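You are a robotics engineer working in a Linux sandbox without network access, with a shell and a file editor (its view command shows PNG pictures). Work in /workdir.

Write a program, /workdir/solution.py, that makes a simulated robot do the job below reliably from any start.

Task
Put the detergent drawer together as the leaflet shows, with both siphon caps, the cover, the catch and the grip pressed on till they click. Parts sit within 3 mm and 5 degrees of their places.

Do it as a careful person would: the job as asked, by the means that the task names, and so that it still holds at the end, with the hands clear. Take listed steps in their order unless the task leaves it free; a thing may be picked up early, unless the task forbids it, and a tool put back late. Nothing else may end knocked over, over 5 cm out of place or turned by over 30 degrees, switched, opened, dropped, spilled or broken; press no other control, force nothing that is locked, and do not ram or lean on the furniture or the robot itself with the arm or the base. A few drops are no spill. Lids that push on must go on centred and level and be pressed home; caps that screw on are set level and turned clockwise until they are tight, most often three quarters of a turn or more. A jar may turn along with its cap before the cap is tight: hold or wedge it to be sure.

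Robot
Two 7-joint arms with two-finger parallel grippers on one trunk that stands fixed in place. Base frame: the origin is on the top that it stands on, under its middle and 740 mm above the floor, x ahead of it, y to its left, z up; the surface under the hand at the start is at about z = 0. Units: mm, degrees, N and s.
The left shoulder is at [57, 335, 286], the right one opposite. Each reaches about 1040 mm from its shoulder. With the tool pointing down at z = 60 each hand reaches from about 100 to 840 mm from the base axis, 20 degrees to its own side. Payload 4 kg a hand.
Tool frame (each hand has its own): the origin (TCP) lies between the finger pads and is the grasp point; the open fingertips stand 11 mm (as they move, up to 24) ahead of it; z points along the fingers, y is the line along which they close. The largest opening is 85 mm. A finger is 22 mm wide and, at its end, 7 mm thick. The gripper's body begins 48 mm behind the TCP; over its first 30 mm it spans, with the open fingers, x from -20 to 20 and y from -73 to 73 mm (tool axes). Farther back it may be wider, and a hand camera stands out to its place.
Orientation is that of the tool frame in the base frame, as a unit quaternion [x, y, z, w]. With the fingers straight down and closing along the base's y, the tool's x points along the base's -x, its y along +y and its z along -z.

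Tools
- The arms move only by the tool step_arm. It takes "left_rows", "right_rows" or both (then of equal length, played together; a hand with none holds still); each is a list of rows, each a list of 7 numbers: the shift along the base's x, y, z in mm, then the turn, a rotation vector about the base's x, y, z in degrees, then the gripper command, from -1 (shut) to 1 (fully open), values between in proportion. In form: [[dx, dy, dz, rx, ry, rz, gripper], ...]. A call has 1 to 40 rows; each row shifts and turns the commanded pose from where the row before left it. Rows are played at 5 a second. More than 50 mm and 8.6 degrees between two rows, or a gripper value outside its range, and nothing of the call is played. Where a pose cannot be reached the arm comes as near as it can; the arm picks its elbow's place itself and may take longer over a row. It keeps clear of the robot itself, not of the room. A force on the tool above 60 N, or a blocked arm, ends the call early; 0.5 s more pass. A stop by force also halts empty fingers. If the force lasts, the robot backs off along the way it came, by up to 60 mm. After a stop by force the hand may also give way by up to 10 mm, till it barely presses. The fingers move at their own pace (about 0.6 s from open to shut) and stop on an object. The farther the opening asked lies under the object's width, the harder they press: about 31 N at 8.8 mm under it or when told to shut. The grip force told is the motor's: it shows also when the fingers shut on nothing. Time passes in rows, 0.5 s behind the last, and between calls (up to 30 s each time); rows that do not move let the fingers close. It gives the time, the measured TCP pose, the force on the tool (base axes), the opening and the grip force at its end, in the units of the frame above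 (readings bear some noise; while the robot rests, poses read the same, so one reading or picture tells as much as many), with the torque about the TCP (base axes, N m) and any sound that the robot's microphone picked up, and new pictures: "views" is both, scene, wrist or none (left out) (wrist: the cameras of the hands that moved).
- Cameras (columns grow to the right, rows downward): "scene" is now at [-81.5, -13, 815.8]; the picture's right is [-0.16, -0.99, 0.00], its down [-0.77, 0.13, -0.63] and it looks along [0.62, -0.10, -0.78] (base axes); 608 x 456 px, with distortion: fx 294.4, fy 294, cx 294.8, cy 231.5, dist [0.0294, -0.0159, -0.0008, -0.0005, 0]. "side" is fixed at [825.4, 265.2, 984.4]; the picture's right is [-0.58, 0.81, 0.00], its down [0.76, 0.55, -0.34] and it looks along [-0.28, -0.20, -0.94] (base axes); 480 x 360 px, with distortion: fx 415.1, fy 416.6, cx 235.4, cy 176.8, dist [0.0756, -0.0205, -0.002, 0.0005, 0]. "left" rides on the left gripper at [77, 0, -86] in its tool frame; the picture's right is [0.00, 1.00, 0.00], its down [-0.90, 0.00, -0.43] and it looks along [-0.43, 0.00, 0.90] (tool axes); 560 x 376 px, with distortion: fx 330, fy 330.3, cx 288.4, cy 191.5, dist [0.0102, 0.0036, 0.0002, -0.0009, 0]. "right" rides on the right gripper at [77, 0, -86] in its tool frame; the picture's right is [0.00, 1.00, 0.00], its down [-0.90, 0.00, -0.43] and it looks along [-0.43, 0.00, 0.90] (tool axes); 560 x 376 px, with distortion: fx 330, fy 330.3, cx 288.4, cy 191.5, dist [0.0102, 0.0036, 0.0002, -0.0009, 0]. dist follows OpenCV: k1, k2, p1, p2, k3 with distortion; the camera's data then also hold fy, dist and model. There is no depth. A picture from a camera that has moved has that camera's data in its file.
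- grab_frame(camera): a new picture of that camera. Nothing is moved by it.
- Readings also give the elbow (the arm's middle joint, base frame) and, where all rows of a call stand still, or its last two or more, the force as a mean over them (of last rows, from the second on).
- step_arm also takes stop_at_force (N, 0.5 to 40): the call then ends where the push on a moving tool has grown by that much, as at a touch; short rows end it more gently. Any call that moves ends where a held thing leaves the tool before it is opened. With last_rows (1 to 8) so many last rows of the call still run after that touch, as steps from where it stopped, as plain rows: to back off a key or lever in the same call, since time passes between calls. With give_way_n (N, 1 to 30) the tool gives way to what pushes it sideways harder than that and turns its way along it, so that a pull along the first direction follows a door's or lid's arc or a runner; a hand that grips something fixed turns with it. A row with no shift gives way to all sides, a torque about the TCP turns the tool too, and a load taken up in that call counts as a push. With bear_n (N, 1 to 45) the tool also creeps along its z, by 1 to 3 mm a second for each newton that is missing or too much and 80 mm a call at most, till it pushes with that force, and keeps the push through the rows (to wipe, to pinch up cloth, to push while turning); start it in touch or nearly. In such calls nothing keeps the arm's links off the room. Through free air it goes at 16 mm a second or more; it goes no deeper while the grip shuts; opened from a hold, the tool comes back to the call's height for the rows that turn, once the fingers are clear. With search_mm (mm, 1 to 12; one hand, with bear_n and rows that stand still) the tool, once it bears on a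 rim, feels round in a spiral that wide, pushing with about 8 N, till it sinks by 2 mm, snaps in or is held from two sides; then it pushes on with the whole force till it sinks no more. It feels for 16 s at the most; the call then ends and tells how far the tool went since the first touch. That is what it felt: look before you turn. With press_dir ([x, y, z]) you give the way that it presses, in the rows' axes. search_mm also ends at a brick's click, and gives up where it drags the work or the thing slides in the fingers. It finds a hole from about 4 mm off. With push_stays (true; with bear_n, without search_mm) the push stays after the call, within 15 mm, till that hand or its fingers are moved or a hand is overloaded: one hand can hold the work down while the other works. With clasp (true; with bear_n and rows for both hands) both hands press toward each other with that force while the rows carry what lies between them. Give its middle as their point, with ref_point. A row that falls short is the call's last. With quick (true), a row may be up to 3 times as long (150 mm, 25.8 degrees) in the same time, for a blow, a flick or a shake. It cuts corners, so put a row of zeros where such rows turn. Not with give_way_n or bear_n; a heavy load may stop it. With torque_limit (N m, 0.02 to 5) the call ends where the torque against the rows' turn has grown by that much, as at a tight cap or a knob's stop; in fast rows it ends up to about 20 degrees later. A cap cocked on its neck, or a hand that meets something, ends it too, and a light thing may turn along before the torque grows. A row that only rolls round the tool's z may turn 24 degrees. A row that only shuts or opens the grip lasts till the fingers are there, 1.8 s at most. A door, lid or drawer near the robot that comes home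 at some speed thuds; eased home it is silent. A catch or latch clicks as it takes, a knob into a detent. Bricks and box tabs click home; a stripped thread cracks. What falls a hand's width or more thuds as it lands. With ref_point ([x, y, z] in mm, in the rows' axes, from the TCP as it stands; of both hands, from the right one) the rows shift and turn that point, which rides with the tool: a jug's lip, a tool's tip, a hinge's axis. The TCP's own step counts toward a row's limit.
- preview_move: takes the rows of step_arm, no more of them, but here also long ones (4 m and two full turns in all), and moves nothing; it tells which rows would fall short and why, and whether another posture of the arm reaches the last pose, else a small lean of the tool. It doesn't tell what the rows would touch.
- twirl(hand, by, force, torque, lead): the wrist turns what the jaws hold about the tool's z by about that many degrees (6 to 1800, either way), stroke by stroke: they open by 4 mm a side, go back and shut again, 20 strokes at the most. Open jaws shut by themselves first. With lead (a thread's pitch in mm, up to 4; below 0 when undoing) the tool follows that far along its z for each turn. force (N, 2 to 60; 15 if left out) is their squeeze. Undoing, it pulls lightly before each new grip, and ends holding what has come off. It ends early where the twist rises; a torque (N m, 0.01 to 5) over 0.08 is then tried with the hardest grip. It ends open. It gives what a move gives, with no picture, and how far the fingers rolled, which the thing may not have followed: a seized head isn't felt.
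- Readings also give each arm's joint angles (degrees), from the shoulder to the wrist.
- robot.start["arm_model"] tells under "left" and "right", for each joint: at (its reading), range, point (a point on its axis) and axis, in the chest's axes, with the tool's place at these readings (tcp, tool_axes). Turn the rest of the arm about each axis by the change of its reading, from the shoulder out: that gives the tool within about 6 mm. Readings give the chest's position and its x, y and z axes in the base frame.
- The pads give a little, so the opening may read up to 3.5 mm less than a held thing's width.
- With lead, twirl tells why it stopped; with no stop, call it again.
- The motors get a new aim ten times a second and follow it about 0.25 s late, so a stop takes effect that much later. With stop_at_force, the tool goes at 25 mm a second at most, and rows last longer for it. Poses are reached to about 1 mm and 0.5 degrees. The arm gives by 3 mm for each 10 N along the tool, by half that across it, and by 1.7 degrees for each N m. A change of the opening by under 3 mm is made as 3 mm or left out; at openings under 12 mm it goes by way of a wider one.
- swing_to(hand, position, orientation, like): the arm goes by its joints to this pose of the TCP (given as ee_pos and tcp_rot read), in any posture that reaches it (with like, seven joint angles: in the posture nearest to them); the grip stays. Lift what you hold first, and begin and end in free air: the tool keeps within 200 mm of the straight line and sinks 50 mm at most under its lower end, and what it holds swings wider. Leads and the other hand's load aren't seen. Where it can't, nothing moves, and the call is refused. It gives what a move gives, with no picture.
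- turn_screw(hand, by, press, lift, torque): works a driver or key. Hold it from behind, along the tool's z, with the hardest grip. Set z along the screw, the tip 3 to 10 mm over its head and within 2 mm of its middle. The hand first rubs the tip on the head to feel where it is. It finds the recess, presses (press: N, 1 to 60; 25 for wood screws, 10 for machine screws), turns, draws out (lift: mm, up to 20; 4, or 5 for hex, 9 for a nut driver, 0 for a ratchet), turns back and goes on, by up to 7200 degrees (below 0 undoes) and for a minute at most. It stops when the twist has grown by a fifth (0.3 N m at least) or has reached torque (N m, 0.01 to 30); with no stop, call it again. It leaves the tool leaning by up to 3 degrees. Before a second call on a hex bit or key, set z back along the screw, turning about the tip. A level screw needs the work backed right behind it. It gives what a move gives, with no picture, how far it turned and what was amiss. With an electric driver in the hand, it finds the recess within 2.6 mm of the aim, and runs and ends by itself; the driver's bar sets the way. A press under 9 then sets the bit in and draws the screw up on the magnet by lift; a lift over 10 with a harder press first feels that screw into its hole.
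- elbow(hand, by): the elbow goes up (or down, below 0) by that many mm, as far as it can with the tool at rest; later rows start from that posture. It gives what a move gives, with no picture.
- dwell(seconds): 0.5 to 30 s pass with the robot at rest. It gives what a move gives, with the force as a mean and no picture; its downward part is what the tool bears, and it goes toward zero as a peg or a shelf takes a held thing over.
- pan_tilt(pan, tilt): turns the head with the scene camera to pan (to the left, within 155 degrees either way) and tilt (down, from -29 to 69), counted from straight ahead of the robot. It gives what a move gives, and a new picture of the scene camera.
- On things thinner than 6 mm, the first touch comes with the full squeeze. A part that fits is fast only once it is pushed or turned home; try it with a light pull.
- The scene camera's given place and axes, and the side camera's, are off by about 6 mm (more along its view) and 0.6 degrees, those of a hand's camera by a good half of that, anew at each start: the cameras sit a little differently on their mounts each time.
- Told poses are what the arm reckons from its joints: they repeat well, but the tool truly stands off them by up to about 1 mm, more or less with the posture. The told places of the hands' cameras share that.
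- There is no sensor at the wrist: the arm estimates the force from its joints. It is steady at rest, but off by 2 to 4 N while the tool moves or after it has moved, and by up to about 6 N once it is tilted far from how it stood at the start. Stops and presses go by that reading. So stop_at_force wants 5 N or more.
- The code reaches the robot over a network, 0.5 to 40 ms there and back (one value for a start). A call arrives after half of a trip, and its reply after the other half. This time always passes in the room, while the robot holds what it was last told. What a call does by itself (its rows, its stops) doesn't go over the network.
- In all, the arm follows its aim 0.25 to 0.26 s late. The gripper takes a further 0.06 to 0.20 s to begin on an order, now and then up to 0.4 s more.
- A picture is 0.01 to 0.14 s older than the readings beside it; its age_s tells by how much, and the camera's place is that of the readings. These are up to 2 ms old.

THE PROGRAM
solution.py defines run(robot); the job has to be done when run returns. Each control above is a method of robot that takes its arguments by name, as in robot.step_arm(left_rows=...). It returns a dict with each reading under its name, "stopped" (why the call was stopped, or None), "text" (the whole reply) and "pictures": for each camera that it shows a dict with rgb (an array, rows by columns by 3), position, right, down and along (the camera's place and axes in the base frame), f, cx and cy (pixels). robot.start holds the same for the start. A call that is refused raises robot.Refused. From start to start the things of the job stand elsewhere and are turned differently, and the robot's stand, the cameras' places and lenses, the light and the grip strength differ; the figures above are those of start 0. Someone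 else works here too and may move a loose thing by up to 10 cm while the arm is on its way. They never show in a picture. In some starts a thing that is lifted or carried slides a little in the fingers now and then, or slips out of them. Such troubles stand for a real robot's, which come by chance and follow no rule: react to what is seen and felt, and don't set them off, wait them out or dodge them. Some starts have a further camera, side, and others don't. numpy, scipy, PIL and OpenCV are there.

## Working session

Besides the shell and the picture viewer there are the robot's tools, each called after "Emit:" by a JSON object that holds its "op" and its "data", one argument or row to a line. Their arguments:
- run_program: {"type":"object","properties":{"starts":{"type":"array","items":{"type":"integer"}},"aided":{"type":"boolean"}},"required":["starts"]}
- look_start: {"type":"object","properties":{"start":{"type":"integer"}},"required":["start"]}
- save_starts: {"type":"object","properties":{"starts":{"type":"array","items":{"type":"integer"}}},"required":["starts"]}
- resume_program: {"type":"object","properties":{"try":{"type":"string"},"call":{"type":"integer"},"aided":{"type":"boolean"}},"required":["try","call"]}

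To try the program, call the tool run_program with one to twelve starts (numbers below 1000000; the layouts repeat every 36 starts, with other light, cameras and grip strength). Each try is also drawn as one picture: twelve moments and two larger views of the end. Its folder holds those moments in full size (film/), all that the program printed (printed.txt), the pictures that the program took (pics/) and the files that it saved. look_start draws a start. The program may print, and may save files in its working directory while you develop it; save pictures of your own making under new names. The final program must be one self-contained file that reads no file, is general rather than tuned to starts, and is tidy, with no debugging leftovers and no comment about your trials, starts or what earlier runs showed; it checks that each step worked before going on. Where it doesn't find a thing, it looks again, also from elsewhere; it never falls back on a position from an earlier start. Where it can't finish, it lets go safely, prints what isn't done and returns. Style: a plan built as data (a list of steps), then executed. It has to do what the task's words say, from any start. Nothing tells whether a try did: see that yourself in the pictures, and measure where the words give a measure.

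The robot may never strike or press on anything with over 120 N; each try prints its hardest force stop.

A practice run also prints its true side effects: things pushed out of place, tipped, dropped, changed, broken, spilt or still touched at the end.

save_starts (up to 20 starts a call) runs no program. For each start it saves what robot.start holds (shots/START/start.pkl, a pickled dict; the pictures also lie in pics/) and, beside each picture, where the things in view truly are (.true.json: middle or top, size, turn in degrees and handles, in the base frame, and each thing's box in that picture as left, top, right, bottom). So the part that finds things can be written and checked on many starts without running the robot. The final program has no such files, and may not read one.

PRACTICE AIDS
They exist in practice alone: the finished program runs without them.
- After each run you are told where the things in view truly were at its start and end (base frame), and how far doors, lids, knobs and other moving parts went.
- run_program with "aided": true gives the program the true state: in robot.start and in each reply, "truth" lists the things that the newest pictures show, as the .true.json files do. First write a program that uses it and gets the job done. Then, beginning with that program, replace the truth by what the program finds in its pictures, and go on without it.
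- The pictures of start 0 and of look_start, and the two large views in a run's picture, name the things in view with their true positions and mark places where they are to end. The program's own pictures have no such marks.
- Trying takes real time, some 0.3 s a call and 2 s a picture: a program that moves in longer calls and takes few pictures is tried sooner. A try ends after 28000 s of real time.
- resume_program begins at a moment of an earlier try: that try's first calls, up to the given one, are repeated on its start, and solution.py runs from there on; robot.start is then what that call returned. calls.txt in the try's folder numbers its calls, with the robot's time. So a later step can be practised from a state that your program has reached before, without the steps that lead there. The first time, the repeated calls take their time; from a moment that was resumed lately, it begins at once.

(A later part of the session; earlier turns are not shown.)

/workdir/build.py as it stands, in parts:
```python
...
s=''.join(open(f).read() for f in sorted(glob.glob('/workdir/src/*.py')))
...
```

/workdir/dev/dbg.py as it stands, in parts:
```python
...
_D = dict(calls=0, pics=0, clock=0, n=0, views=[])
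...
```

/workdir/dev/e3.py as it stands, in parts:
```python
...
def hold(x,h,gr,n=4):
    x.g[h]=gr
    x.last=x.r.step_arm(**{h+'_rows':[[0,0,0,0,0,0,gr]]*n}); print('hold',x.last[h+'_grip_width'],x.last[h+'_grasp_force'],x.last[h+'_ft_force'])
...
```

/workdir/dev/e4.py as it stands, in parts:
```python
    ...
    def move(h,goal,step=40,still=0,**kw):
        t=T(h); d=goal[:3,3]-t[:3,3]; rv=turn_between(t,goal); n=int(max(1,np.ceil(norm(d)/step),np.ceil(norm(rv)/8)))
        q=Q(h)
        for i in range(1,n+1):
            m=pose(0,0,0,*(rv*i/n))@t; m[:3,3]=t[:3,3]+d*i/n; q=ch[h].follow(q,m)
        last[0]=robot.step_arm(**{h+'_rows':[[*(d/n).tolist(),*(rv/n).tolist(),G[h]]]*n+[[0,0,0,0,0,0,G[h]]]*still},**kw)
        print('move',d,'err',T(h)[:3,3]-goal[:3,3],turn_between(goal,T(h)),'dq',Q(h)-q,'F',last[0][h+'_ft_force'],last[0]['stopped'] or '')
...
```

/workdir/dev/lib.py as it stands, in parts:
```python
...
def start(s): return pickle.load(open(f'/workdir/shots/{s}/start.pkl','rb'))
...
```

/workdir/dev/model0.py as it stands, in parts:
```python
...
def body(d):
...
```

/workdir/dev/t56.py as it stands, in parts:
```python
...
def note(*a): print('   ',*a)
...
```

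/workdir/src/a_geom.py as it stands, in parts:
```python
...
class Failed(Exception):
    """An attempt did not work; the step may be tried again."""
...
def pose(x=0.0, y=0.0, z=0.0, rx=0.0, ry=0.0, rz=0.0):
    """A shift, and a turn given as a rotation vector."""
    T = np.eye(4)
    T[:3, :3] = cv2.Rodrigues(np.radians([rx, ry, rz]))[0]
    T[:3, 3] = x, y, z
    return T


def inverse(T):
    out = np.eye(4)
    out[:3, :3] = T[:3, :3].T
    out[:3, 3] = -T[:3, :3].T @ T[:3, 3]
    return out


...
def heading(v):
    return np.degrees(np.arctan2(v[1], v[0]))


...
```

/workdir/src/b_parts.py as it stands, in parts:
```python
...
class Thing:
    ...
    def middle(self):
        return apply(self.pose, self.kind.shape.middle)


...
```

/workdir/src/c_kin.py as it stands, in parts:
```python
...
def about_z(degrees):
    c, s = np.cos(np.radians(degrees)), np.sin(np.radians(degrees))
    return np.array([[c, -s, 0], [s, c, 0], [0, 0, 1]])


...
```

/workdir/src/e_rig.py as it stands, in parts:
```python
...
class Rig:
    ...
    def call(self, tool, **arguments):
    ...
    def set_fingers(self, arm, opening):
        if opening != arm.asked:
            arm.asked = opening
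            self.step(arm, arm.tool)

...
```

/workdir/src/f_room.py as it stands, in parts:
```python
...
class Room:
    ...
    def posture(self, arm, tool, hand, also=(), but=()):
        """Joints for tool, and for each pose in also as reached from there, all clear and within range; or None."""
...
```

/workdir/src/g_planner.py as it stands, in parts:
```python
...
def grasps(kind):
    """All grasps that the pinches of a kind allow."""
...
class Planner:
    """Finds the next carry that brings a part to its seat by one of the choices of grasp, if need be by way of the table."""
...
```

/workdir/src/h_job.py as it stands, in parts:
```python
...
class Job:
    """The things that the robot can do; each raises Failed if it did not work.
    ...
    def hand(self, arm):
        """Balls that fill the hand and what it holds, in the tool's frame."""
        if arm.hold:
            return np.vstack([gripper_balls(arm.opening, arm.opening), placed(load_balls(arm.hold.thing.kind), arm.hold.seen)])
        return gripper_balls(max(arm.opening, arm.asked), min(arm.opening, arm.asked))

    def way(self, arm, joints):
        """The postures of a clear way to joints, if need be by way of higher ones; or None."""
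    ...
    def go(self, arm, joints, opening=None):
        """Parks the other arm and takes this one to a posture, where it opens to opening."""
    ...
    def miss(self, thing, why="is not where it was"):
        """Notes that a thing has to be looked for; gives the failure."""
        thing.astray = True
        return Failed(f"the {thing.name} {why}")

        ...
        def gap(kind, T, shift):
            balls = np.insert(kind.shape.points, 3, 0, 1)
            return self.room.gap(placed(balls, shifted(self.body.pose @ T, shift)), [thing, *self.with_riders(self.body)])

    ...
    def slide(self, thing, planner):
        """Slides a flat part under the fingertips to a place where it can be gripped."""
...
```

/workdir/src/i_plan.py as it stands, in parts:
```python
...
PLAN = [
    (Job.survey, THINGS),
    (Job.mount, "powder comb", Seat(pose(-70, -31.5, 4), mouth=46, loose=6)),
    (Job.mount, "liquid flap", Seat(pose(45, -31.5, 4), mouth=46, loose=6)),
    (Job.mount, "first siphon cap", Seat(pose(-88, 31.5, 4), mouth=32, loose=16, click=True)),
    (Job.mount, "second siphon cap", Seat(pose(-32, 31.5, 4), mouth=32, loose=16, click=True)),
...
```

```bash
cd /workdir && cat dev/drop3.py; cat build.py
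```

```text
_take = Job.take
def _slipping(self, thing, move):
    _take(self, thing, move)
    if 'rng' not in _D:
        _D['rng'] = np.random.default_rng(int(abs(self.rig.robot.start['left_joint angles'][0]) * 10 + abs(self.body.pose[0, 3])))
        names = [s[1] for s in PLAN[1:-1]]
        _D['drop'] = names[:2]
    rng, arm = _D['rng'], move.arm
    if thing.name not in _D['drop']: return
    _D['drop'].remove(thing.name)
    way = self.way(arm, move.leave.up)
    qs = np.vstack([np.linspace(a, b, 6)[1:] for a, b in zip([arm.joints] + way[:-1], way)])
    n = 0
        p = apply(inverse(self.body.pose), arm.chain.forward(q)[0][:3, 3])
        if abs(p[0]) < 160 and abs(p[1]) < 100: break
        n = k
    k = rng.integers(0, n + 1)
    for q in way[:k // 5] + [qs[k]]: self.rig.swing(arm, q)
    note('DROP', thing.name, thing.middle)
    arm.hold = None; thing.astray = True
    self.rig.set_fingers(arm, min(arm.opening + 8, 85))
    self.rig.call('dwell', seconds=1)
    raise Failed(f"the {thing.name} was dropped for a test")
Job.take = _slipping
del PLAN[3:-1]
import glob,sys,re
s=''.join(open(f).read() for f in sorted(glob.glob('/workdir/src/*.py')))
if 'final' in sys.argv: s=''.join(l for l in s.splitlines(True) if not l.rstrip().endswith('#DBG'))
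else:
    s+=open('/workdir/dev/dbg.py').read()
    for f in sys.argv[1:]: s+=open(f).read()
open('/workdir/solution.py','w').write(s); compile(s,'solution','exec'); print(len(s.splitlines()),'lines')
```

```bash
cd /workdir && cat > dev/drop6.py <<'EOF'
_take = Job.take
def _slipping(self, thing, move):
    _take(self, thing, move)
    if 'rng' not in _D:
        _D['rng'] = np.random.default_rng(int(abs(self.rig.robot.start['left_joint angles'][0]) * 10 + abs(self.body.pose[0, 3])))
        _D['drop'] = [s[1] for s in PLAN[1:3]]; _D['slid'] = []
    rng, arm = _D['rng'], move.arm
    if thing.name not in _D['drop']: return
    _D['drop'].remove(thing.name)
    for k in range(3000):
        p = about_z(rng.uniform(-40, 40)) @ (rng.uniform(780 - k / 10, 870), 0, 0)
        if self.room.gap(np.array([[*p[:2], 10, 45]]), [thing]) < 5 or any(p @ s > o - 90 for s, o in self.room.edges): continue
        T = pose(*p[:2], 60, *rng.normal(0, 20, 2), 0) @ pose(rz=rng.uniform(0, 360)) @ pose(z=-20)
        ps = self.room.posture(arm, T @ inverse(arm.hold.seen), self.hand(arm), but=[thing])
        if ps and self.way(arm, ps[0]): break
    self.go(arm, ps[0])
    note('DROP', thing.name, thing.middle)
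    arm.hold = None; thing.astray = True
    self.rig.set_fingers(arm, min(arm.opening + 8, 85))
    self.rig.call('dwell', seconds=1)
    raise Failed(f"the {thing.name} was dropped for a test")
Job.take = _slipping
_next = Job.next_move
def _forced(self, thing, seat):
    if not self.arm.hold and thing.middle[2] < 4 and thing.name not in _D['slid']:
        _D['slid'].append(thing.name); note('FORCED slide', thing.middle)
        self.slide(thing, Planner(self.room, thing, grasps(thing.kind), self.body, seat, self.arm, self.avoid))
        note('expected', thing.middle, heading(thing.pose[:3, 2]))
        raise self.miss(thing, 'was slid for a test')
    return _next(self, thing, seat)
Job.next_move = _forced
del PLAN[3:-1]
EOF
python build.py dev/drop6.py
```

```text
2114 lines
```

Emit:
{"op": "run_program", "data": {
  "starts": [77,76,83,57],
  "aided": true
}}

```text
start 77: the program ran to its end; ended at 1067 s after 453 calls; force stops 0; side effects: none; picture: runs/033_start77/film.png
truly, at the start (base frame, mm): detergent drawer body middle [612.0, 157.0, 26.0], turned 84.0 degrees; liquid flap middle [781.0, -44.0, 38.0], turned 178.0 degrees; powder comb middle [831.0, -46.0, 38.0], turned 178.0 degrees; drawer front panel middle [319.0, 25.0, 40.0], turned -90.0 degrees; siphon cap middle [611.0, -145.0, 9.0], turned 56.0 degrees; siphon cap middle [715.0, -145.0, 9.0], turned 102.0 degrees; softener cover middle [619.0, -67.0, 13.0], turned 175.0 degrees; release catch middle [364.0, -132.0, 10.0], turned -169.0 degrees; drawer grip middle [370.0, -55.0, 8.0], turned -153.0 degrees; detergent drawer leaflet middle [533.0, -307.0, 133.0], turned 180.0 degrees; slotted drying stand middle [806.0, -45.0, 9.0], turned 178.0 degrees
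truly, at the end (base frame, mm): detergent drawer body middle [613.0, 157.0, 26.0], turned 84.0 degrees; liquid flap middle [648.0, 194.0, 37.0], turned 84.0 degrees; powder comb middle [637.0, 80.0, 37.0], turned -96.0 degrees; drawer front panel middle [319.0, 25.0, 40.0], turned -90.0 degrees; siphon cap middle [611.0, -145.0, 9.0], turned 56.0 degrees; siphon cap middle [715.0, -145.0, 9.0], turned 102.0 degrees; softener cover middle [619.0, -67.0, 13.0], turned 175.0 degrees; release catch middle [364.0, -132.0, 10.0], turned -169.0 degrees; drawer grip middle [370.0, -55.0, 8.0], turned -153.0 degrees

start 76: the program ran to its end; ended at 277 s after 144 calls; force stops 0; side effects: none; picture: runs/033_start76/film.png
truly, at the start (base frame, mm): detergent drawer body middle [515.0, 134.0, 26.0], turned -98.0 degrees; liquid flap middle [656.0, 73.0, 38.0], turned -164.0 degrees; powder comb middle [704.0, 87.0, 38.0], turned -164.0 degrees; drawer front panel middle [329.0, 110.0, 40.0], turned -13.0 degrees; siphon cap middle [682.0, -92.0, 9.0], turned 161.0 degrees; siphon cap middle [385.0, -70.0, 9.0], turned 94.0 degrees; softener cover middle [553.0, -93.0, 13.0], turned 144.0 degrees; release catch middle [233.0, -69.0, 10.0], turned 118.0 degrees; drawer grip middle [199.0, -167.0, 8.0], turned -124.0 degrees; detergent drawer leaflet middle [556.0, -326.0, 133.0], turned -170.0 degrees; slotted drying stand middle [680.0, 80.0, 9.0], turned -164.0 degrees
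truly, at the end (base frame, mm): detergent drawer body middle [514.0, 134.0, 26.0], turned -98.0 degrees; liquid flap middle [477.0, 97.0, 37.0], turned 82.0 degrees; powder comb middle [493.0, 212.0, 37.0], turned 82.0 degrees; drawer front panel middle [329.0, 110.0, 40.0], turned -13.0 degrees; siphon cap middle [682.0, -92.0, 9.0], turned 161.0 degrees; siphon cap middle [385.0, -70.0, 9.0], turned 94.0 degrees; softener cover middle [553.0, -93.0, 13.0], turned 144.0 degrees; release catch middle [233.0, -69.0, 10.0], turned 118.0 degrees; drawer grip middle [199.0, -167.0, 8.0], turned -124.0 degrees

start 83: the program ran to its end; ended at 382 s after 179 calls; force stops 0; side effects: none; picture: runs/033_start83/film.png
truly, at the start (base frame, mm): detergent drawer body middle [417.0, 113.0, 26.0], turned 101.0 degrees; liquid flap middle [689.0, 63.0, 38.0], turned 163.0 degrees; powder comb middle [737.0, 48.0, 38.0], turned 163.0 degrees; drawer front panel middle [223.0, 225.0, 40.0], turned -140.0 degrees; siphon cap middle [304.0, -118.0, 9.0], turned 18.0 degrees; siphon cap middle [501.0, -92.0, 9.0], turned -87.0 degrees; softener cover middle [577.0, 97.0, 13.0], turned -80.0 degrees; release catch middle [452.0, -96.0, 10.0], turned -146.0 degrees; drawer grip middle [218.0, -62.0, 8.0], turned 78.0 degrees; detergent drawer leaflet middle [441.0, -290.0, 133.0], turned 170.0 degrees; slotted drying stand middle [713.0, 55.0, 9.0], turned 163.0 degrees
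truly, at the end (base frame, mm): detergent drawer body middle [417.0, 114.0, 26.0], turned 102.0 degrees; liquid flap middle [440.0, 160.0, 37.0], turned -78.0 degrees; powder comb middle [462.0, 47.0, 37.0], turned -78.0 degrees; drawer front panel middle [223.0, 225.0, 40.0], turned -140.0 degrees; siphon cap middle [304.0, -118.0, 9.0], turned 18.0 degrees; siphon cap middle [501.0, -92.0, 9.0], turned -87.0 degrees; softener cover middle [577.0, 97.0, 13.0], turned -80.0 degrees; release catch middle [452.0, -96.0, 10.0], turned -146.0 degrees; drawer grip middle [218.0, -62.0, 8.0], turned 78.0 degrees

start 57: the program ran to its end; ended at 577 s after 170 calls; force stops 0; side effects: none; picture: runs/033_start57/film.png
truly, at the start (base frame, mm): detergent drawer body middle [340.0, 136.0, 26.0], turned 12.0 degrees; liquid flap middle [682.0, -135.0, 38.0], turned -165.0 degrees; powder comb middle [730.0, -122.0, 38.0], turned -165.0 degrees; drawer front panel middle [211.0, -112.0, 40.0], turned 108.0 degrees; siphon cap middle [559.0, -154.0, 9.0], turned -176.0 degrees; siphon cap middle [648.0, 100.0, 9.0], turned -64.0 degrees; softener cover middle [555.0, -61.0, 13.0], turned 2.0 degrees; release catch middle [688.0, 15.0, 10.0], turned -99.0 degrees; drawer grip middle [384.0, -98.0, 8.0], turned -42.0 degrees; detergent drawer leaflet middle [431.0, -314.0, 133.0], turned -174.0 degrees; slotted drying stand middle [706.0, -128.0, 9.0], turned -165.0 degrees
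truly, at the end (base frame, mm): detergent drawer body middle [340.0, 136.0, 26.0], turned 12.0 degrees; liquid flap middle [682.0, -135.0, 38.0], turned -165.0 degrees; powder comb middle [820.0, 0.0, 7.0], turned 37.0 degrees; drawer front panel middle [211.0, -112.0, 40.0], turned 108.0 degrees; siphon cap middle [559.0, -154.0, 9.0], turned -176.0 degrees; siphon cap middle [648.0, 100.0, 9.0], turned -64.0 degrees; softener cover middle [555.0, -61.0, 13.0], turned 2.0 degrees; release catch middle [688.0, 15.0, 10.0], turned -99.0 degrees; drawer grip middle [384.0, -98.0, 8.0], turned -42.0 degrees
Stopped, as the powder comb cannot be gripped as it lies.  Not fitted: powder comb, liquid flap.
```

```bash
cd /workdir && for s in 77 76 83 57; do echo == $s; grep "slid\|TROUBLE\|MOVE\|DROP\|FORCED\|expected\|TRUE powder\|TRUE liq" runs/033_start$s/log.txt | cut -c1-150 | head -42; done
```

```text
== 77
[24 69s] MOVE powder comb right 22 22 28 42 False True [634.95  80.33   2.46]
[44 112s] DROP powder comb [805.93 188.23  67.61]
[46 114s] TROUBLE the powder comb was dropped for a test
[67 164s]    TRUE powder comb [872.0, 199.0, 2.0] 90 147.0
[67 164s] FORCED slide [872.08 199.17  -0.14]
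[67 164s] expected [872.08 199.17  -0.14] -32.7
[67 164s] TROUBLE the powder comb was slid for a test
[81 218s]    TRUE powder comb [872.0, 199.0, 2.0] 90 147.0
[81 218s] TROUBLE the powder comb cannot be gripped as it lies
[95 272s]    TRUE powder comb [872.0, 199.0, 2.0] 90 147.0
[95 272s] TROUBLE the powder comb cannot be gripped as it lies
[109 325s]    TRUE powder comb [872.0, 199.0, 2.0] 90 147.0
[109 325s] TROUBLE the powder comb cannot be gripped as it lies
[123 379s]    TRUE powder comb [872.0, 199.0, 2.0] 90 147.0
[123 379s] TROUBLE the powder comb cannot be gripped as it lies
[137 434s]    TRUE powder comb [872.0, 199.0, 2.0] 90 147.0
[137 434s] MOVE powder comb left 38 38 28 42 False False [480.31 212.57   2.  ]
[160 487s] MOVE powder comb right 60 30 28 42 False True [634.06  80.56   0.72]
[194 543s] MOVE liquid flap left 22 22 28 42 False True [647.84 194.41   2.87]
[206 566s] TROUBLE the liquid flap has left the fingers
[215 577s] MOVE liquid flap left 22 22 28 42 False True [647.84 194.41   2.87]
[230 600s] DROP liquid flap [830.3  190.2   71.92]
[232 604s] TROUBLE the liquid flap was dropped for a test
[240 617s] FORCED slide [803.99 127.98   1.96]
[244 628s] slide [-84.85 -84.85   0.  ] [ 0.52 -0.29 -0.89] [0.7 1.6 4.6]
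[245 634s] slid [-78.38 -81.79  -0.89] [ 5.1  3.6 11.4]
[246 636s] expected [719.14  43.13   1.96] -82.0
[246 636s] TROUBLE the liquid flap was slid for a test
[252 642s] MOVE liquid flap left 1 1 66.56 80.56 True False [483.86  96.07   2.  ]
[262 689s] TROUBLE the liquid flap was not gripped
[276 720s]    TRUE liquid flap [726.0, 38.0, 2.0] 90 -82.0
[276 720s] MOVE liquid flap left 15 15 28 42 False False [480.31 212.57   2.  ]
[308 779s] MOVE liquid flap left 0 0 28 42 False False [468.45 192.49   2.  ]
[320 804s] TROUBLE the liquid flap was not gripped
[334 827s]    TRUE liquid flap [452.0, 197.0, 2.0] 90 -148.0
[334 827s] MOVE liquid flap left 0 1 66.06 80.06 True False [480.31 212.57   2.  ]
[361 894s] MOVE liquid flap left 0 0 28 42 False False [480.31 212.57   2.  ]
[373 915s] TROUBLE the liquid flap was not gripped
[387 938s]    TRUE liquid flap [452.0, 195.0, 2.0] 90 -150.0
[387 938s] MOVE liquid flap left 1 0 28 42 False False [480.31 212.57   2.  ]
[408 984s] MOVE liquid flap right 60 30 28 42 False True [647.4  194.59   2.54]
== 76
[24 67s] MOVE powder comb left 8 7 28 42 False True [495.1  211.43   4.35]
[39 92s] DROP powder comb [766.79 267.93  68.58]
[41 94s] TROUBLE the powder comb was dropped for a test
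[44 98s] FORCED slide [679.37 205.67   1.97]
[49 110s] slide [-38.64 -10.35   0.  ] [ 0.13 -0.17 -3.15] [-1.4  0.5  0.2]
[50 113s] slid [-32.07  -8.37  -3.25] [ 5.   2.1 11.2]
[51 115s] expected [640.73 195.32   1.97] 146.93
[51 115s] TROUBLE the powder comb was slid for a test
[53 116s] MOVE powder comb left 38 53 28 42 False True [495.1  211.43   4.35]
[83 166s] MOVE liquid flap left 0 0 28 42 False True [478.25  98.65   3.3 ]
[99 192s] DROP liquid flap [751.17 235.56  72.54]
[101 195s] TROUBLE the liquid flap was dropped for a test
[104 198s] FORCED slide [693.89 259.12   1.92]
[108 209s] slide [-138.56   80.      0.  ] [ 0.41 -0.02  0.75] [-0.8 -0.1  0.4]
[109 216s] slid [-135.89   80.28    0.55] [ 1.4 -0.5  9.3]
[110 218s] expected [555.33 339.12   1.92] 133.16
[110 218s] TROUBLE the liquid flap was slid for a test
[112 219s] MOVE liquid flap left 52 38 28 42 False True [478.25  98.65   3.3 ]
== 83
[24 71s] MOVE powder comb left 7 7 28 42 False True [461.86  46.98   3.41]
[39 99s] DROP powder comb [727.06 313.69  72.39]
[41 101s] TROUBLE the powder comb was dropped for a test
[44 104s] FORCED slide [758.79 300.74   1.96]
[48 115s] slide [-154.55  -41.41    0.  ] [ 0.21 -0.24 -0.22] [-1.5 -0.6  2.2]
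[49 122s] slid [-149.39  -40.44   -0.32] [ 2.2 -0.5  9.6]
[50 124s] expected [604.24 259.33   1.96] 67.04
[50 124s] TROUBLE the powder comb was slid for a test
[56 130s] MOVE powder comb left 52 38 28 42 False True [461.86  46.98   3.41]
[62 148s] TROUBLE the powder comb is not where it was
[77 175s]    TRUE powder comb [600.0, 240.0, 2.0] 90 -113.0
[77 175s] MOVE powder comb left 53 38 28 42 False True [461.66  44.89   3.57]
[112 253s] MOVE liquid flap left 0 0 28 42 False True [439.68 158.88   3.56]
[126 280s] DROP liquid flap [817.74 254.44  72.19]
[128 282s] TROUBLE the liquid flap was dropped for a test
[135 290s] FORCED slide [835.65 235.63   1.99]
[139 303s] slide [-154.55  -41.41    0.  ] [ 0.73 -0.33 -0.14] [0.4 0.  2.2]
[140 310s] slid [-148.97  -40.73   -0.14] [2.1 0.4 9.8]
[141 312s] expected [681.1  194.22   1.99] 61.42
[141 312s] TROUBLE the liquid flap was slid for a test
[147 317s] MOVE liquid flap left 53 38 28 42 False True [439.68 158.88   3.56]
== 57
[24 71s] MOVE powder comb right 7 7 28 42 False True [272.4   89.98   3.52]
[44 113s] DROP powder comb [797.27 -44.51  72.32]
[46 115s] TROUBLE the powder comb was dropped for a test
[54 126s] FORCED slide [822.2   -0.03   2.05]
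[60 141s] slide [-154.55  -41.41    0.  ] [0.23 0.42 5.63] [ 1.2 -2.2  2.1]
[60 141s] slid [0.23 0.42 5.63] [ 1.2 -2.2  2.1]
[61 143s] expected [822.2   -0.03   2.05] 37.37
[61 143s] TROUBLE the powder comb was slid for a test
[79 175s]    TRUE powder comb [820.0, 0.0, 7.0] 80 37.0
[79 175s] TROUBLE the powder comb cannot be gripped as it lies
[94 237s]    TRUE powder comb [820.0, 0.0, 7.0] 80 37.0
[94 237s] TROUBLE the powder comb cannot be gripped as it lies
[109 298s]    TRUE powder comb [820.0, 0.0, 7.0] 80 37.0
[109 298s] TROUBLE the powder comb cannot be gripped as it lies
[124 359s]    TRUE powder comb [820.0, 0.0, 7.0] 80 37.0
[124 359s] TROUBLE the powder comb cannot be gripped as it lies
[139 421s]    TRUE powder comb [820.0, 0.0, 7.0] 80 37.0
[139 421s] TROUBLE the powder comb cannot be gripped as it lies
[154 482s]    TRUE powder comb [820.0, 0.0, 7.0] 80 37.0
[154 482s] TROUBLE the powder comb cannot be gripped as it lies
[169 543s]    TRUE powder comb [820.0, 0.0, 7.0] 80 37.0
[169 543s] TROUBLE the powder comb cannot be gripped as it lies
```

```bash
cd /workdir && sed -n '/^\[246 /,/^\[410 /p' runs/033_start77/log.txt | grep -v "measure\|TRUE [0-9]" | cut -c1-190 | head -70; ls runs/033_start57/ | grep "^o" | tr '\n' ' '; grep -n "view" runs/033_start57/log.txt | sed -n 8,22p | cut -c1-100
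```

```text
[246 636s] expected [719.14  43.13   1.96] -82.0
[246 636s] TROUBLE the liquid flap was slid for a test
[248 637s] detect stand []
[248 637s] detect liquid flap []
[248 637s]   (view 52 )
[252 642s] detect stand [(0.9, 250, array([807., -45.,   7.]))]
[252 642s] detect liquid flap [(0.73, 70, array([719.,  66.,   2.]))]
[252 642s]   (view 53 )
[252 642s] MOVE liquid flap left 1 1 66.56 80.56 True False [483.86  96.07   2.  ]
[260 685s] gripped 0.0 66.56 [-4.22 -0.11 -8.24] [ 0.9  3.7 15. ]
[262 689s] TROUBLE the liquid flap was not gripped
[266 695s]   (view 54 )
[269 703s]   (view 55 )
[273 714s]   (view 56 )
[276 720s]   (view 57 )
[276 720s] detect stand [(0.96, 986, array([806., -45.,   7.]))]
[276 720s] detect liquid flap [(0.6, 252, array([722.,  60.,   2.]))]
[276 720s]   (view 54 55 56 57 )
[276 720s] tumbled [(0.89, 740, array([725.,  38.,  -0.]), 91), (0.89, 741, array([725.,  38.,  -0.]), 90), (0.89, 740, array([725.,  38.,  -0.]), 90)]
[276 720s]    TRUE liquid flap [726.0, 38.0, 2.0] 90 -82.0
[276 720s]   (view 54 55 56 57 )
[276 720s] MOVE liquid flap left 15 15 28 42 False False [480.31 212.57   2.  ]
[283 746s] gripped 28.2 28 [1.71 1.17 0.41] [1.7 1.2 1. ]
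[286 749s]   (view 58 )
[294 761s] in hand 0.35 820 28.2 [-0.2  -0.08  0.58] [ 0.08  0.2  -0.19]
[297 763s] in hand 0.33 824 28.2 [ 0.07 -0.11  0.4 ] [ 0.08 -0.1  -0.17]
[300 770s] set down [-0.5   0.14 -1.75] [1.  0.7 0.9]
[304 774s] detect stand []
[304 774s] detect liquid flap []
[304 774s]   (view 62 )
[308 779s] detect stand []
[308 779s] detect liquid flap [(0.67, 55, array([471., 209.,   2.]))]
[308 779s]   (view 63 )
[308 779s] MOVE liquid flap left 0 0 28 42 False False [468.45 192.49   2.  ]
[313 794s] sight liquid flap 0.64 596 [-0.4   0.08 -0.17] [-0.01  0.02 -0.12]
[313 794s]   (view 64 )
[318 801s] gripped 0.0 28 [-0.66  0.2   1.51] [0.1 2.4 5. ]
[320 804s] TROUBLE the liquid flap was not gripped
[325 809s]   (view 65 )
[328 814s]   (view 66 )
[331 821s]   (view 67 )
[334 827s]   (view 68 )
[334 827s] detect stand []
[334 827s] detect liquid flap [(0.61, 260, array([470., 209.,   2.]))]
[334 827s]   (view 65 66 67 68 )
[334 827s] tumbled [(0.89, 710, array([452., 197.,   1.]), 90), (0.89, 712, array([452., 197.,   1.]), 90), (0.89, 707, array([452., 197.,   1.]), 90)]
[334 827s]    TRUE liquid flap [452.0, 197.0, 2.0] 90 -148.0
[334 827s]   (view 65 66 67 68 )
[334 827s] MOVE liquid flap left 0 1 66.06 80.06 True False [480.31 212.57   2.  ]
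[341 869s] gripped 65.9 66.06 [ 0.31 -1.06  1.47] [-0.2  0.9  3.2]
[344 871s]   (view 69 )
[350 879s] in hand 0.79 714 65.9 [ 0.23  0.06 -0.07] [-0.08 -0.57  0.19]
[353 885s] set down [-0.15 -0.02 -1.18] [ 0.2  1.5 -0.7]
[357 889s] detect stand []
[357 889s] detect liquid flap []
[357 889s]   (view 72 )
[361 894s] detect stand []
[361 894s] detect liquid flap [(0.65, 49, array([471., 206.,   2.]))]
[361 894s]   (view 73 )
[361 894s] MOVE liquid flap left 0 0 28 42 False False [480.31 212.57   2.  ]
[366 905s] sight liquid flap 0.61 593 [-0.2   0.68 -0.27] [ 0.07 -0.11 -0.35]
[366 905s]   (view 74 )
[371 912s] gripped 0.0 28 [-1.14  0.02  1.28] [-0.7  4.3  5.2]
[373 915s] TROUBLE the liquid flap was not gripped
[378 920s]   (view 75 )
[381 925s]   (view 76 )
[384 932s]   (view 77 )
[387 938s]   (view 78 )
[387 938s] detect stand []
[387 938s] detect liquid flap [(0.62, 274, array([470., 206.,   2.]))]
o002.jpg o003.jpg o004.jpg o005.jpg o006.jpg o007.jpg o008.jpg o009.jpg o011.jpg o012.jpg o013.jpg o014.jpg o015.jpg o016.jpg o017.jpg o018.jpg o019.jpg o020.jpg o021.jpg o022.jpg o023.jpg o024.jpg o025.jpg o026.jpg o027.jpg o028.jpg o029.jpg o030.jpg o031.jpg o032.jpg o033.jpg o034.jpg o035.jpg o036.jpg o037.jpg o038.jpg o039.jpg o040.jpg 39:[75 165s]   (view 15 )
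41:[79 175s]   (view 16 )
44:[79 175s]   (view 13 14 15 16 )
47:[79 175s]   (view 13 14 15 16 )
50:[82 208s]   (view 17 )
52:[86 216s]   (view 18 )
54:[90 226s]   (view 19 )
56:[94 237s]   (view 20 )
59:[94 237s]   (view 17 18 19 20 )
62:[94 237s]   (view 17 18 19 20 )
65:[97 270s]   (view 21 )
67:[101 277s]   (view 22 )
69:[105 287s]   (view 23 )
71:[109 298s]   (view 24 )
74:[109 298s]   (view 21 22 23 24 )
```

```bash
cd /workdir && sed -n '/^def settle(/,$p' src/d_vision.py | head -150; sed -n 1,58p src/b_parts.py
```

```text
def settle(kind, guess, views, among=()):
    """The fit of a thing that rests near guess."""
    shape = kind.shape
    views = [view for view in views if view.shows(apply(guess, shape.points)).mean() > 0.25]
    if not views:
        return Fit(guess, 0.0, 0.0)
    spin = 0 if kind.turns > 2 and abs(guess[2, 2]) > 0.9 else 12
    if kind is LEAFLET:
        starts = [fit_against_table(shape, guess, views)]
    else:
        starts = outline_matches(kind, guess, views, apply(guess, shape.middle), 16, range(-spin, spin + 1, 3)) + [guess]
    give = 8, 8, 1 if shape.radius > 50 else 0.2, 0.3, 0.3, spin + 0.1
    found = max((fit(shape, T, views, give, among=among) for T in starts), key=lambda f: f.score)
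    found = rated(shape, found, views, among)
    return found if colour_share(kind, found.pose, views) > max(0.2, 1.15 - found.support) else Fit(guess, 0.0, 0.0)


def settle_either_way(kind, guess, views, among):
    """As settle, but a part with a socket that fits poorly is also tried the other way up."""
    found = settle(kind, guess, views, among)
    other = settle(kind, flipped(kind, guess), views, among) if kind.socket and found.support < 0.7 else found
    return other if other.support > found.support + 0.1 else found


def search(kind, rests, views, centre, extent, among, bounds):
    """All fits of a kind of thing that rests within extent of centre."""
    fits = []
    for rest in rests:
        upright = abs(rest[2, 2]) > 0.9
        yaws = [0] if upright and kind.turns > 2 else range(0, 180, 10)
        for T in outline_matches(kind, rest, views, centre, extent, yaws, 4, among, bounds):
            guesses = [spun(T, kind.shape, turn) for turn in ((0,) if upright and kind.turns > 1 else (0, 180))]
            if kind is LEAFLET:    # it leans back from the work
                guesses = [max(guesses, key=lambda guess: guess[:3, 1] @ (guess[:3, 3] - centre))]
            fits.append(max((settle_either_way(kind, guess, views, among) for guess in guesses), key=lambda f: f.support))
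    return fits


def coloured_cells(kind, views, cells, among):
    """For each of a grid of points, how surely all views that see it show the kind's colour there."""
    likes, shown = [], []
    for view in views:
        like = view.likeness(kind.colours)
        if kind.colours == [GREY]:
            step = np.subtract(GREY, WHITE)
            like = like * ((cv2.GaussianBlur(view.tint_near(GREY), (0, 0), 1) - WHITE) @ step / (step @ step) * 2.5 - 0.75).clip(0, 1)
        likes.append(view.sample(cv2.morphologyEx(np.float32(like), cv2.MORPH_CLOSE, np.ones((5, 5))), cells))
        shown.append(view.sample(view.open, cells) > 0.9)
    likes, shown = np.array(likes), np.array(shown)
    likely = (likes * shown > 0.3).sum(0) > 1
    for view, seen in zip(views, shown) if likely.any() else ():
        seen[likely] &= ~in_batches(functools.partial(hidden, among, view.eye, margin=0.5), cells[likely], 10000)
    return np.where(shown, likes, 1).min(0) * likely * (shown.sum(0) > 1)


def search_tumbled(kind, views, centre, among, guesses):
    """Fits of a thing that may lie anyhow near centre, in or against others: a swarm of poses climbs into its colour."""
    shape, cell, size, random = kind.shape, 2.5, (128, 128, 54), np.random.default_rng(0)
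    corner = np.r_[centre[:2] - 160, -5]
    cells = corner + cell * np.moveaxis(np.indices(size), 0, -1)
    matter = coloured_cells(kind, views, cells.reshape(-1, size[2], 3), among).reshape(size) * (cells[..., 2] >= 0)
    if matter.sum() < 5:
        return []
    rim = random.permutation(len(shape.points))[:80]
    outward = unit(shape.faces[rim].sum(1))
    points = np.vstack([shape.points[rim] - 1.5 * outward, shape.filling[0][:80], shape.points[rim] + 4 * outward]) - shape.middle
    weights = np.repeat((1, 1, -1.5), 80)

    def score(poses):
        at = (points @ Rotation.from_quat(poses[:, 3:]).as_matrix().transpose(0, 2, 1) + poses[:, None, :3] - corner) / cell
        return ndimage.map_coordinates(matter, np.moveaxis(at, -1, 0), order=1) @ weights

    swarm = np.c_[random.choice(cells.reshape(-1, 3), 6000, p=matter.ravel() / matter.sum()), unit(random.normal(size=(6000, 4)))]
    scores = in_batches(score, swarm, 500)
    for stride in np.geomspace(1, 0.15, 48):
        moved = swarm + stride * random.normal(size=swarm.shape) * np.repeat((4, 0.1), (3, 4)) * (random.random(swarm.shape) < 0.5)
        better = in_batches(score, moved, 500)
        swarm[better > scores], scores = moved[better > scores], np.maximum(better, scores)
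        best = np.argsort(-scores)[:int(0.9 * len(scores))]
        swarm, scores = swarm[best], scores[best]
    starts = [pose(*p[:3], *Rotation.from_quat(p[3:]).as_rotvec(degrees=True)) @ pose(*-shape.middle) for p in swarm[:20]]
    fits = [fit(shape, T, views, (4, 4, 4, 8, 8, 8), reaches=(6, 4, 3, 2), among=among) for T in (*starts, *guesses)]
    fits = [f for f in fits if score(np.r_[apply(f.pose, shape.middle), Rotation.from_matrix(f.pose[:3, :3]).as_quat()][None])[0] > 0.5 * scores[0]]
    return [rated(shape, f, views, among) for f in sorted(fits, key=lambda f: -f.score)[:3]]


def fit_against_table(shape, start, views):
    """Fits only the outline that a large thing has against the table, whatever is printed on it."""
    outlines = [copy.copy(view) for view in views]
    for view in outlines:
        view.image = np.dstack([cv2.GaussianBlur(cv2.medianBlur(view.bare(), 5), (0, 0), 1) * 100] * 3)
    return fit(shape, start, outlines, (40, 40, 1, 0.3, 0.3, 10), reaches=(40, 20, 10, 5)).pose


def has_socket(kind, T, view, among):
    """Whether the underside of a part at T shows a socket, darker than its rim; None if that cannot be told."""
    circle, socket = np.array([about_z(a)[:, 0] for a in range(0, 360, 15)]), np.r_[kind.socket, 0]
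    points = apply(T, [circle * size for size in (0.25 * socket, 0.5 * socket, 0.75 * socket, (socket + kind.shape.high) / 2)])
    if angle(view.eye - T[:3, 3], -T[:3, 2]) > 62 or view.shows(points).mean() < 0.9 or hidden(among, view.eye, points[1]).any():
        return None
    light = view.sample(view.image, points).sum(-1)
    darkness = 1 - np.percentile(light[:3], 10) / np.median(light[3])
    note("hole", darkness)  #DBG
    return None if 0.15 < darkness < 0.27 else darkness > 0.2


# ---------------------------------------------------------------- the parts and the gripper

# Colours as (log red / green, log blue / green), less those of the table top.
WHITE, GREY, BLUE = (-0.10, -0.23), (-0.13, -0.16), (-0.50, 0.28)
RED, TEAL, BROWN = (0.85, -0.28), (-0.85, -0.21), (0.11, -0.39)


@dataclass
class Pinch:
    """A place on a part where the fingers can close along an axis, reaching depth beyond it.

    So many copies of it stand round z, the fingers may be set off sideways from it by up to play, and each pad has
    to touch more than area.
    """
    point: tuple
    axis: str
    width: float
    depth: float
    cost: float = 0.0
    copies: int = 1
    play: float = 0.0
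    area: float = 12.0


@dataclass(eq=False)
class Kind:
    """A kind of thing.  Its frame is at the middle of its underside, z up as it sits in the drawer.

    It looks the same after each of so many turns about z, may also lie in the tipped poses, may have a socket
    of these half widths in its underside, is given a berth by the arms, and is searched for by its outline at
    the height level (else at about its middle).
    """
    shape: Shape
    colours: list
    turns: int
    pinches: tuple = ()
    tipped: tuple = ()
    socket: tuple = None
    berth: float = 0.0
    level: float = None
    rests: list = field(init=False)

    def __post_init__(self):
        self.rests = [self.grounded(T) for T in (np.eye(4), *self.tipped)]

    def grounded(self, T):
        """T lowered till the thing touches the table."""
        return raised(T, -apply(T, self.shape.corners)[:, 2].min())


@dataclass(eq=False)
class Thing:
    """A thing's last known pose.

    It may be astray from there, have tumbled in among others, or have its socket at the other end; misses counts
    how often it has had to be looked for since it was last gripped.
```

```bash
cd /workdir && python dev/om.py 33.57 9,13,17,20 2 560 >/dev/null; cp pics/a.png pics/b.png; grep -n "view 6[234]\|view 5[23]" runs/033_start77/log.txt | head; ls runs/033_start77 | grep "^o" | sed -n 55,80p | tr '\n' ' '; cat dev/om.py; cat dev/lib.py
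```

```text
181:[248 637s]   (view 52 )
184:[252 642s]   (view 53 )
215:[304 774s]   (view 62 )
218:[308 779s]   (view 63 )
221:[313 794s]   (view 64 )
o064.jpg o065.jpg o066.jpg o067.jpg o068.jpg o069.jpg o072.jpg o073.jpg o074.jpg o075.jpg o076.jpg o077.jpg o078.jpg o079.jpg o082.jpg o084.jpg o085.jpg o086.jpg o087.jpg import sys,cv2,glob,numpy as np
r=(lambda a:glob.glob(f'/workdir/runs/{int(a[0]):03d}_start'+(a[1] if a[1:] else '*'))[0])(sys.argv[1].split('.')); ns=[int(x) for x in sys.argv[2].split(',')]; cols=int(sys.argv[3]) if len(sys.argv)>3 else 3; W=int(sys.argv[4]) if len(sys.argv)>4 else 1680//cols
import pickle,os
ims=[]
for n in ns:
    if os.path.exists(f'{r}/o{n:03d}.jpg'): im=cv2.imread(f'{r}/o{n:03d}.jpg')
    else: im=cv2.resize(pickle.load(open(f'{r}/v{n:03d}.pkl','rb'))['pic']['rgb'][...,::-1],None,fx=2,fy=2); cv2.putText(im,str(n),(10,40),0,1.3,(0,0,255),3)
    ims.append(cv2.resize(im,(W,W*376//560),interpolation=cv2.INTER_AREA))
while len(ims)%cols: ims.append(ims[0]*0)
cv2.imwrite('/workdir/pics/a.png',np.vstack([np.hstack(ims[i:i+cols]) for i in range(0,len(ims),cols)]))
import glob,pickle,json,time,sys
for _f in sorted(glob.glob('/workdir/src/*.py')): exec(compile(open(_f).read(),_f,'exec'))
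np.set_printoptions(precision=2,suppress=True,linewidth=200)
def draw(view,items,f=2,crop=True,m=25):
    im=cv2.resize(np.asarray(view.lens['rgb'])[...,::-1],None,fx=f,fy=f,interpolation=cv2.INTER_CUBIC); al=[]
    for sh,T in items:
        idx=sh.seen_from(apply(inverse(T),view.eye)); uv=(view.pixels(apply(T,sh.points[idx]))+.5)*f-.5; al.append(uv)
        for u,v in uv.clip(-100,5000): cv2.circle(im,(int(u*16),int(v*16)),12,(0,255,255),-1,cv2.LINE_AA,4)
    if crop and al:
        uv=np.vstack(al); a=np.maximum(uv.min(0)-m,0).astype(int); b=np.maximum(uv.max(0)+m,a+5).astype(int); im=im[a[1]:b[1],a[0]:b[0]]
    return im
def tile(ims,W=1800):
    rows=[];cur=[];w=0
    for im in ims:
        if not im.size: continue
        if w+im.shape[1]>W and cur: rows.append(cur);cur=[];w=0
        cur.append(im[:,:W]);w+=cur[-1].shape[1]
    rows.append(cur); out=[]
    for r in rows:
        H=max(i.shape[0] for i in r); R=np.zeros((H,W,3),'u1'); x=0
        for i in r: R[:i.shape[0],x:x+i.shape[1]]=i; x+=i.shape[1]
        out.append(R)
    return np.vstack(out)
NAMES={'detergent drawer body':(BODY,4),'drawer front panel':(PANEL,-4),'drawer grip':(GRIP,0),'liquid flap':(FLAP,0),'powder comb':(COMB,0),'release catch':(CATCH,0),'siphon cap':(CAP,0),'slotted drying stand':(STAND,0),'softener cover':(COVER,0),'detergent drawer leaflet':(LEAFLET,0)}
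def true_pose(t):
    k,dx=NAMES[t['name']]; T=pose(*t['centre'],rz=t['yaw'])
    if k is CAP: return k,T@pose(ry=90)@pose(z=-19.5)
    return k,T@pose(-dx,0,-t['size'][2]/2)
def truth(s):
    th={}
    for f in sorted(glob.glob(f'/workdir/shots/{s}/pics/*.true.json')):
        for t in json.load(open(f))['things']:
            if t['name'] in NAMES: th[(t['name'],tuple(t['centre']))]=(t['name'],*true_pose(t))
    return list(th.values())
def start(s): return pickle.load(open(f'/workdir/shots/{s}/start.pkl','rb'))
STARTS=[i for i in range(36) if i!=26]
GRID=np.stack(np.meshgrid(np.arange(150,800,10),np.arange(-150,350,10),[0]),-1).reshape(-1,3).astype(float)
def handview(pic,M,w,table=None):
    v=View(pic,M,[(finger_shape(w),camera_pose(pic)@inverse(NOMINAL_CAMERA))]); v.table=commonest_tint(v,GRID) if table is None else table; return v
def loadpic(r,n):
    p=json.load(open(f'/workdir/runs/{r}/pics/{n}.json')); p['rgb']=cv2.imread(f'/workdir/runs/{r}/pics/{n}.png')[...,::-1].copy(); return p
def note(*a): print(*a)
def record(*a): pass
def overlay(*a): pass
def trace(*a): pass
def rundir(r): return (lambda a:glob.glob(f'/workdir/runs/{int(a[0]):03d}_start'+(a[1] if a[1:] else '*'))[0])(str(r).split('.'))
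def runview(r,n):
    d=pickle.load(open(f'{rundir(r)}/v{n:03d}.pkl','rb')); v=View(d['pic'],d['tool']@d['camera'],[(finger_shape(d['opening']),d['tool'])]); v.table=d['table']; v.d=d; return v
class R: pass
def runjob(r):
    o=R(); d=rundir(r); s=int(d.split('start')[1]); o.start=start(s%36); o.start['pictures']={c:loadpic(d.split('/')[-1],'000_'+c) for c in('left','right','scene')}; return Job(o),s
def tell(*a): pass
```

View /workdir/pics/b.png

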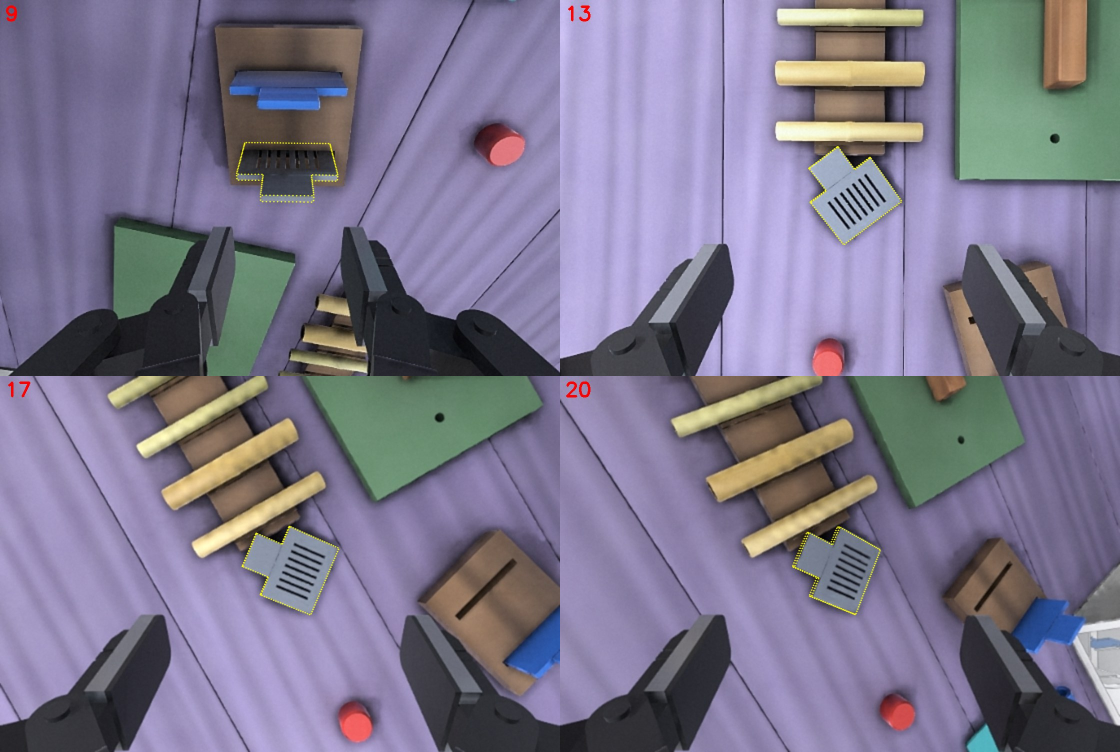

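```bash
cd /workdir && python dev/om.py 33.77 53,63,64,66 2 560 >/dev/null; sed -n '/^def outline_matches/,/^def settle(/p' src/d_vision.py; grep -n "def spun" -A6 src/*.py
```

```text
def outline_matches(kind, rest, views, centre, extent, yaws, count=1, among=(), bounds=()):
    """The poses of that rest, within extent of centre, whose outline best fits the kind's colour in all views."""
    near = extent < 40
    level = kind.level or min(apply(rest, kind.shape.middle)[2], apply(rest, kind.shape.corners)[:, 2].mean())
    cell = (1.0 if near else 2.0) * (1 if kind.shape.radius < 60 else 2)
    steps = np.arange(-int((extent + kind.shape.radius + 15) / cell), int((extent + kind.shape.radius + 15) / cell) + 1) * cell
    grid = np.stack(np.broadcast_arrays(steps + centre[0], steps[:, None] + centre[1], level), -1)
    seen = np.array([view.sample(view.past(among), grid) > 0.9 for view in views])
    like = np.array([view.sample(view.likeness(kind.colours), grid) for view in views])
    inland = np.min([offset - grid @ side for side, offset in bounds] + [np.full(grid.shape[:2], np.inf)], 0)
    hull = np.where(seen.any(0) & (inland > 30), np.where(seen, like, 1).min(0), 0.3).astype(np.float32)
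    eyes = [view.eye - (*centre[:2], 0) for view in views if near and view.shows((*centre[:2], level))[0]] or [np.array([0, 0, 1e5])]
    turned = [pose(rz=yaw) @ rest for yaw in yaws]
    scores = np.array([cv2.filter2D(hull, -1, outline_template(kind.shape, T, level, eyes, cell), borderType=cv2.BORDER_REPLICATE)
                       for T in turned])
    best = np.where((norm(grid[..., :2] - centre[:2]) <= extent) & (inland > 65), scores.max(0), -1)
    matches = []
    for _ in range(count):
        at = np.unravel_index(best.argmax(), best.shape)
        if best[at] > 0.25:
            T = turned[scores[:, at[0], at[1]].argmax()]
            matches.append(shifted(T, (*(grid[at] - apply(T, kind.shape.middle))[:2], 0)))
        best[norm(grid - grid[at]) < 0.6 * kind.shape.radius] = -1
    return matches


def colour_share(kind, T, views):
    """How much of the thing's middle has its colour, where the views show it."""
    inner = apply(T, (kind.shape.points + kind.shape.middle) / 2)
    like = np.concatenate([view.sample(view.likeness(kind.colours), inner[None])[0][view.shows(inner)] for view in views])
    return like.mean() if len(like) else 0.0


def spun(T, shape, degrees):
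    """T turned about the upright through the shape's middle."""
    middle = pose(*apply(T, shape.middle))
    return middle @ pose(rz=degrees) @ inverse(middle) @ T


def flipped(kind, T):
    """T with the thing's top and underside swapped."""
    return T @ pose(*kind.shape.middle) @ pose(rx=180) @ pose(*-kind.shape.middle)


def rated(shape, found, views, among):
    """A fit to several views, judged by each on its own, as the cameras' poses are a little off."""
    if len(views) < 2:
        return found
    each = [fit(shape, found.pose, [view], (2, 2, 1, 0.3, 0.3, 0.5), reaches=(3, 2), among=among) for view in views]
    length = sum(f.length for f in each)
    return Fit(found.pose, sum(f.support * f.length for f in each) / max(length, 1), length)


def settle(kind, guess, views, among=()):
src/d_vision.py:293:def spun(T, shape, degrees):
src/d_vision.py-294-    """T turned about the upright through the shape's middle."""
src/d_vision.py-295-    middle = pose(*apply(T, shape.middle))
src/d_vision.py-296-    return middle @ pose(rz=degrees) @ inverse(middle) @ T
src/d_vision.py-297-
src/d_vision.py-298-
src/d_vision.py-299-def flipped(kind, T):
```

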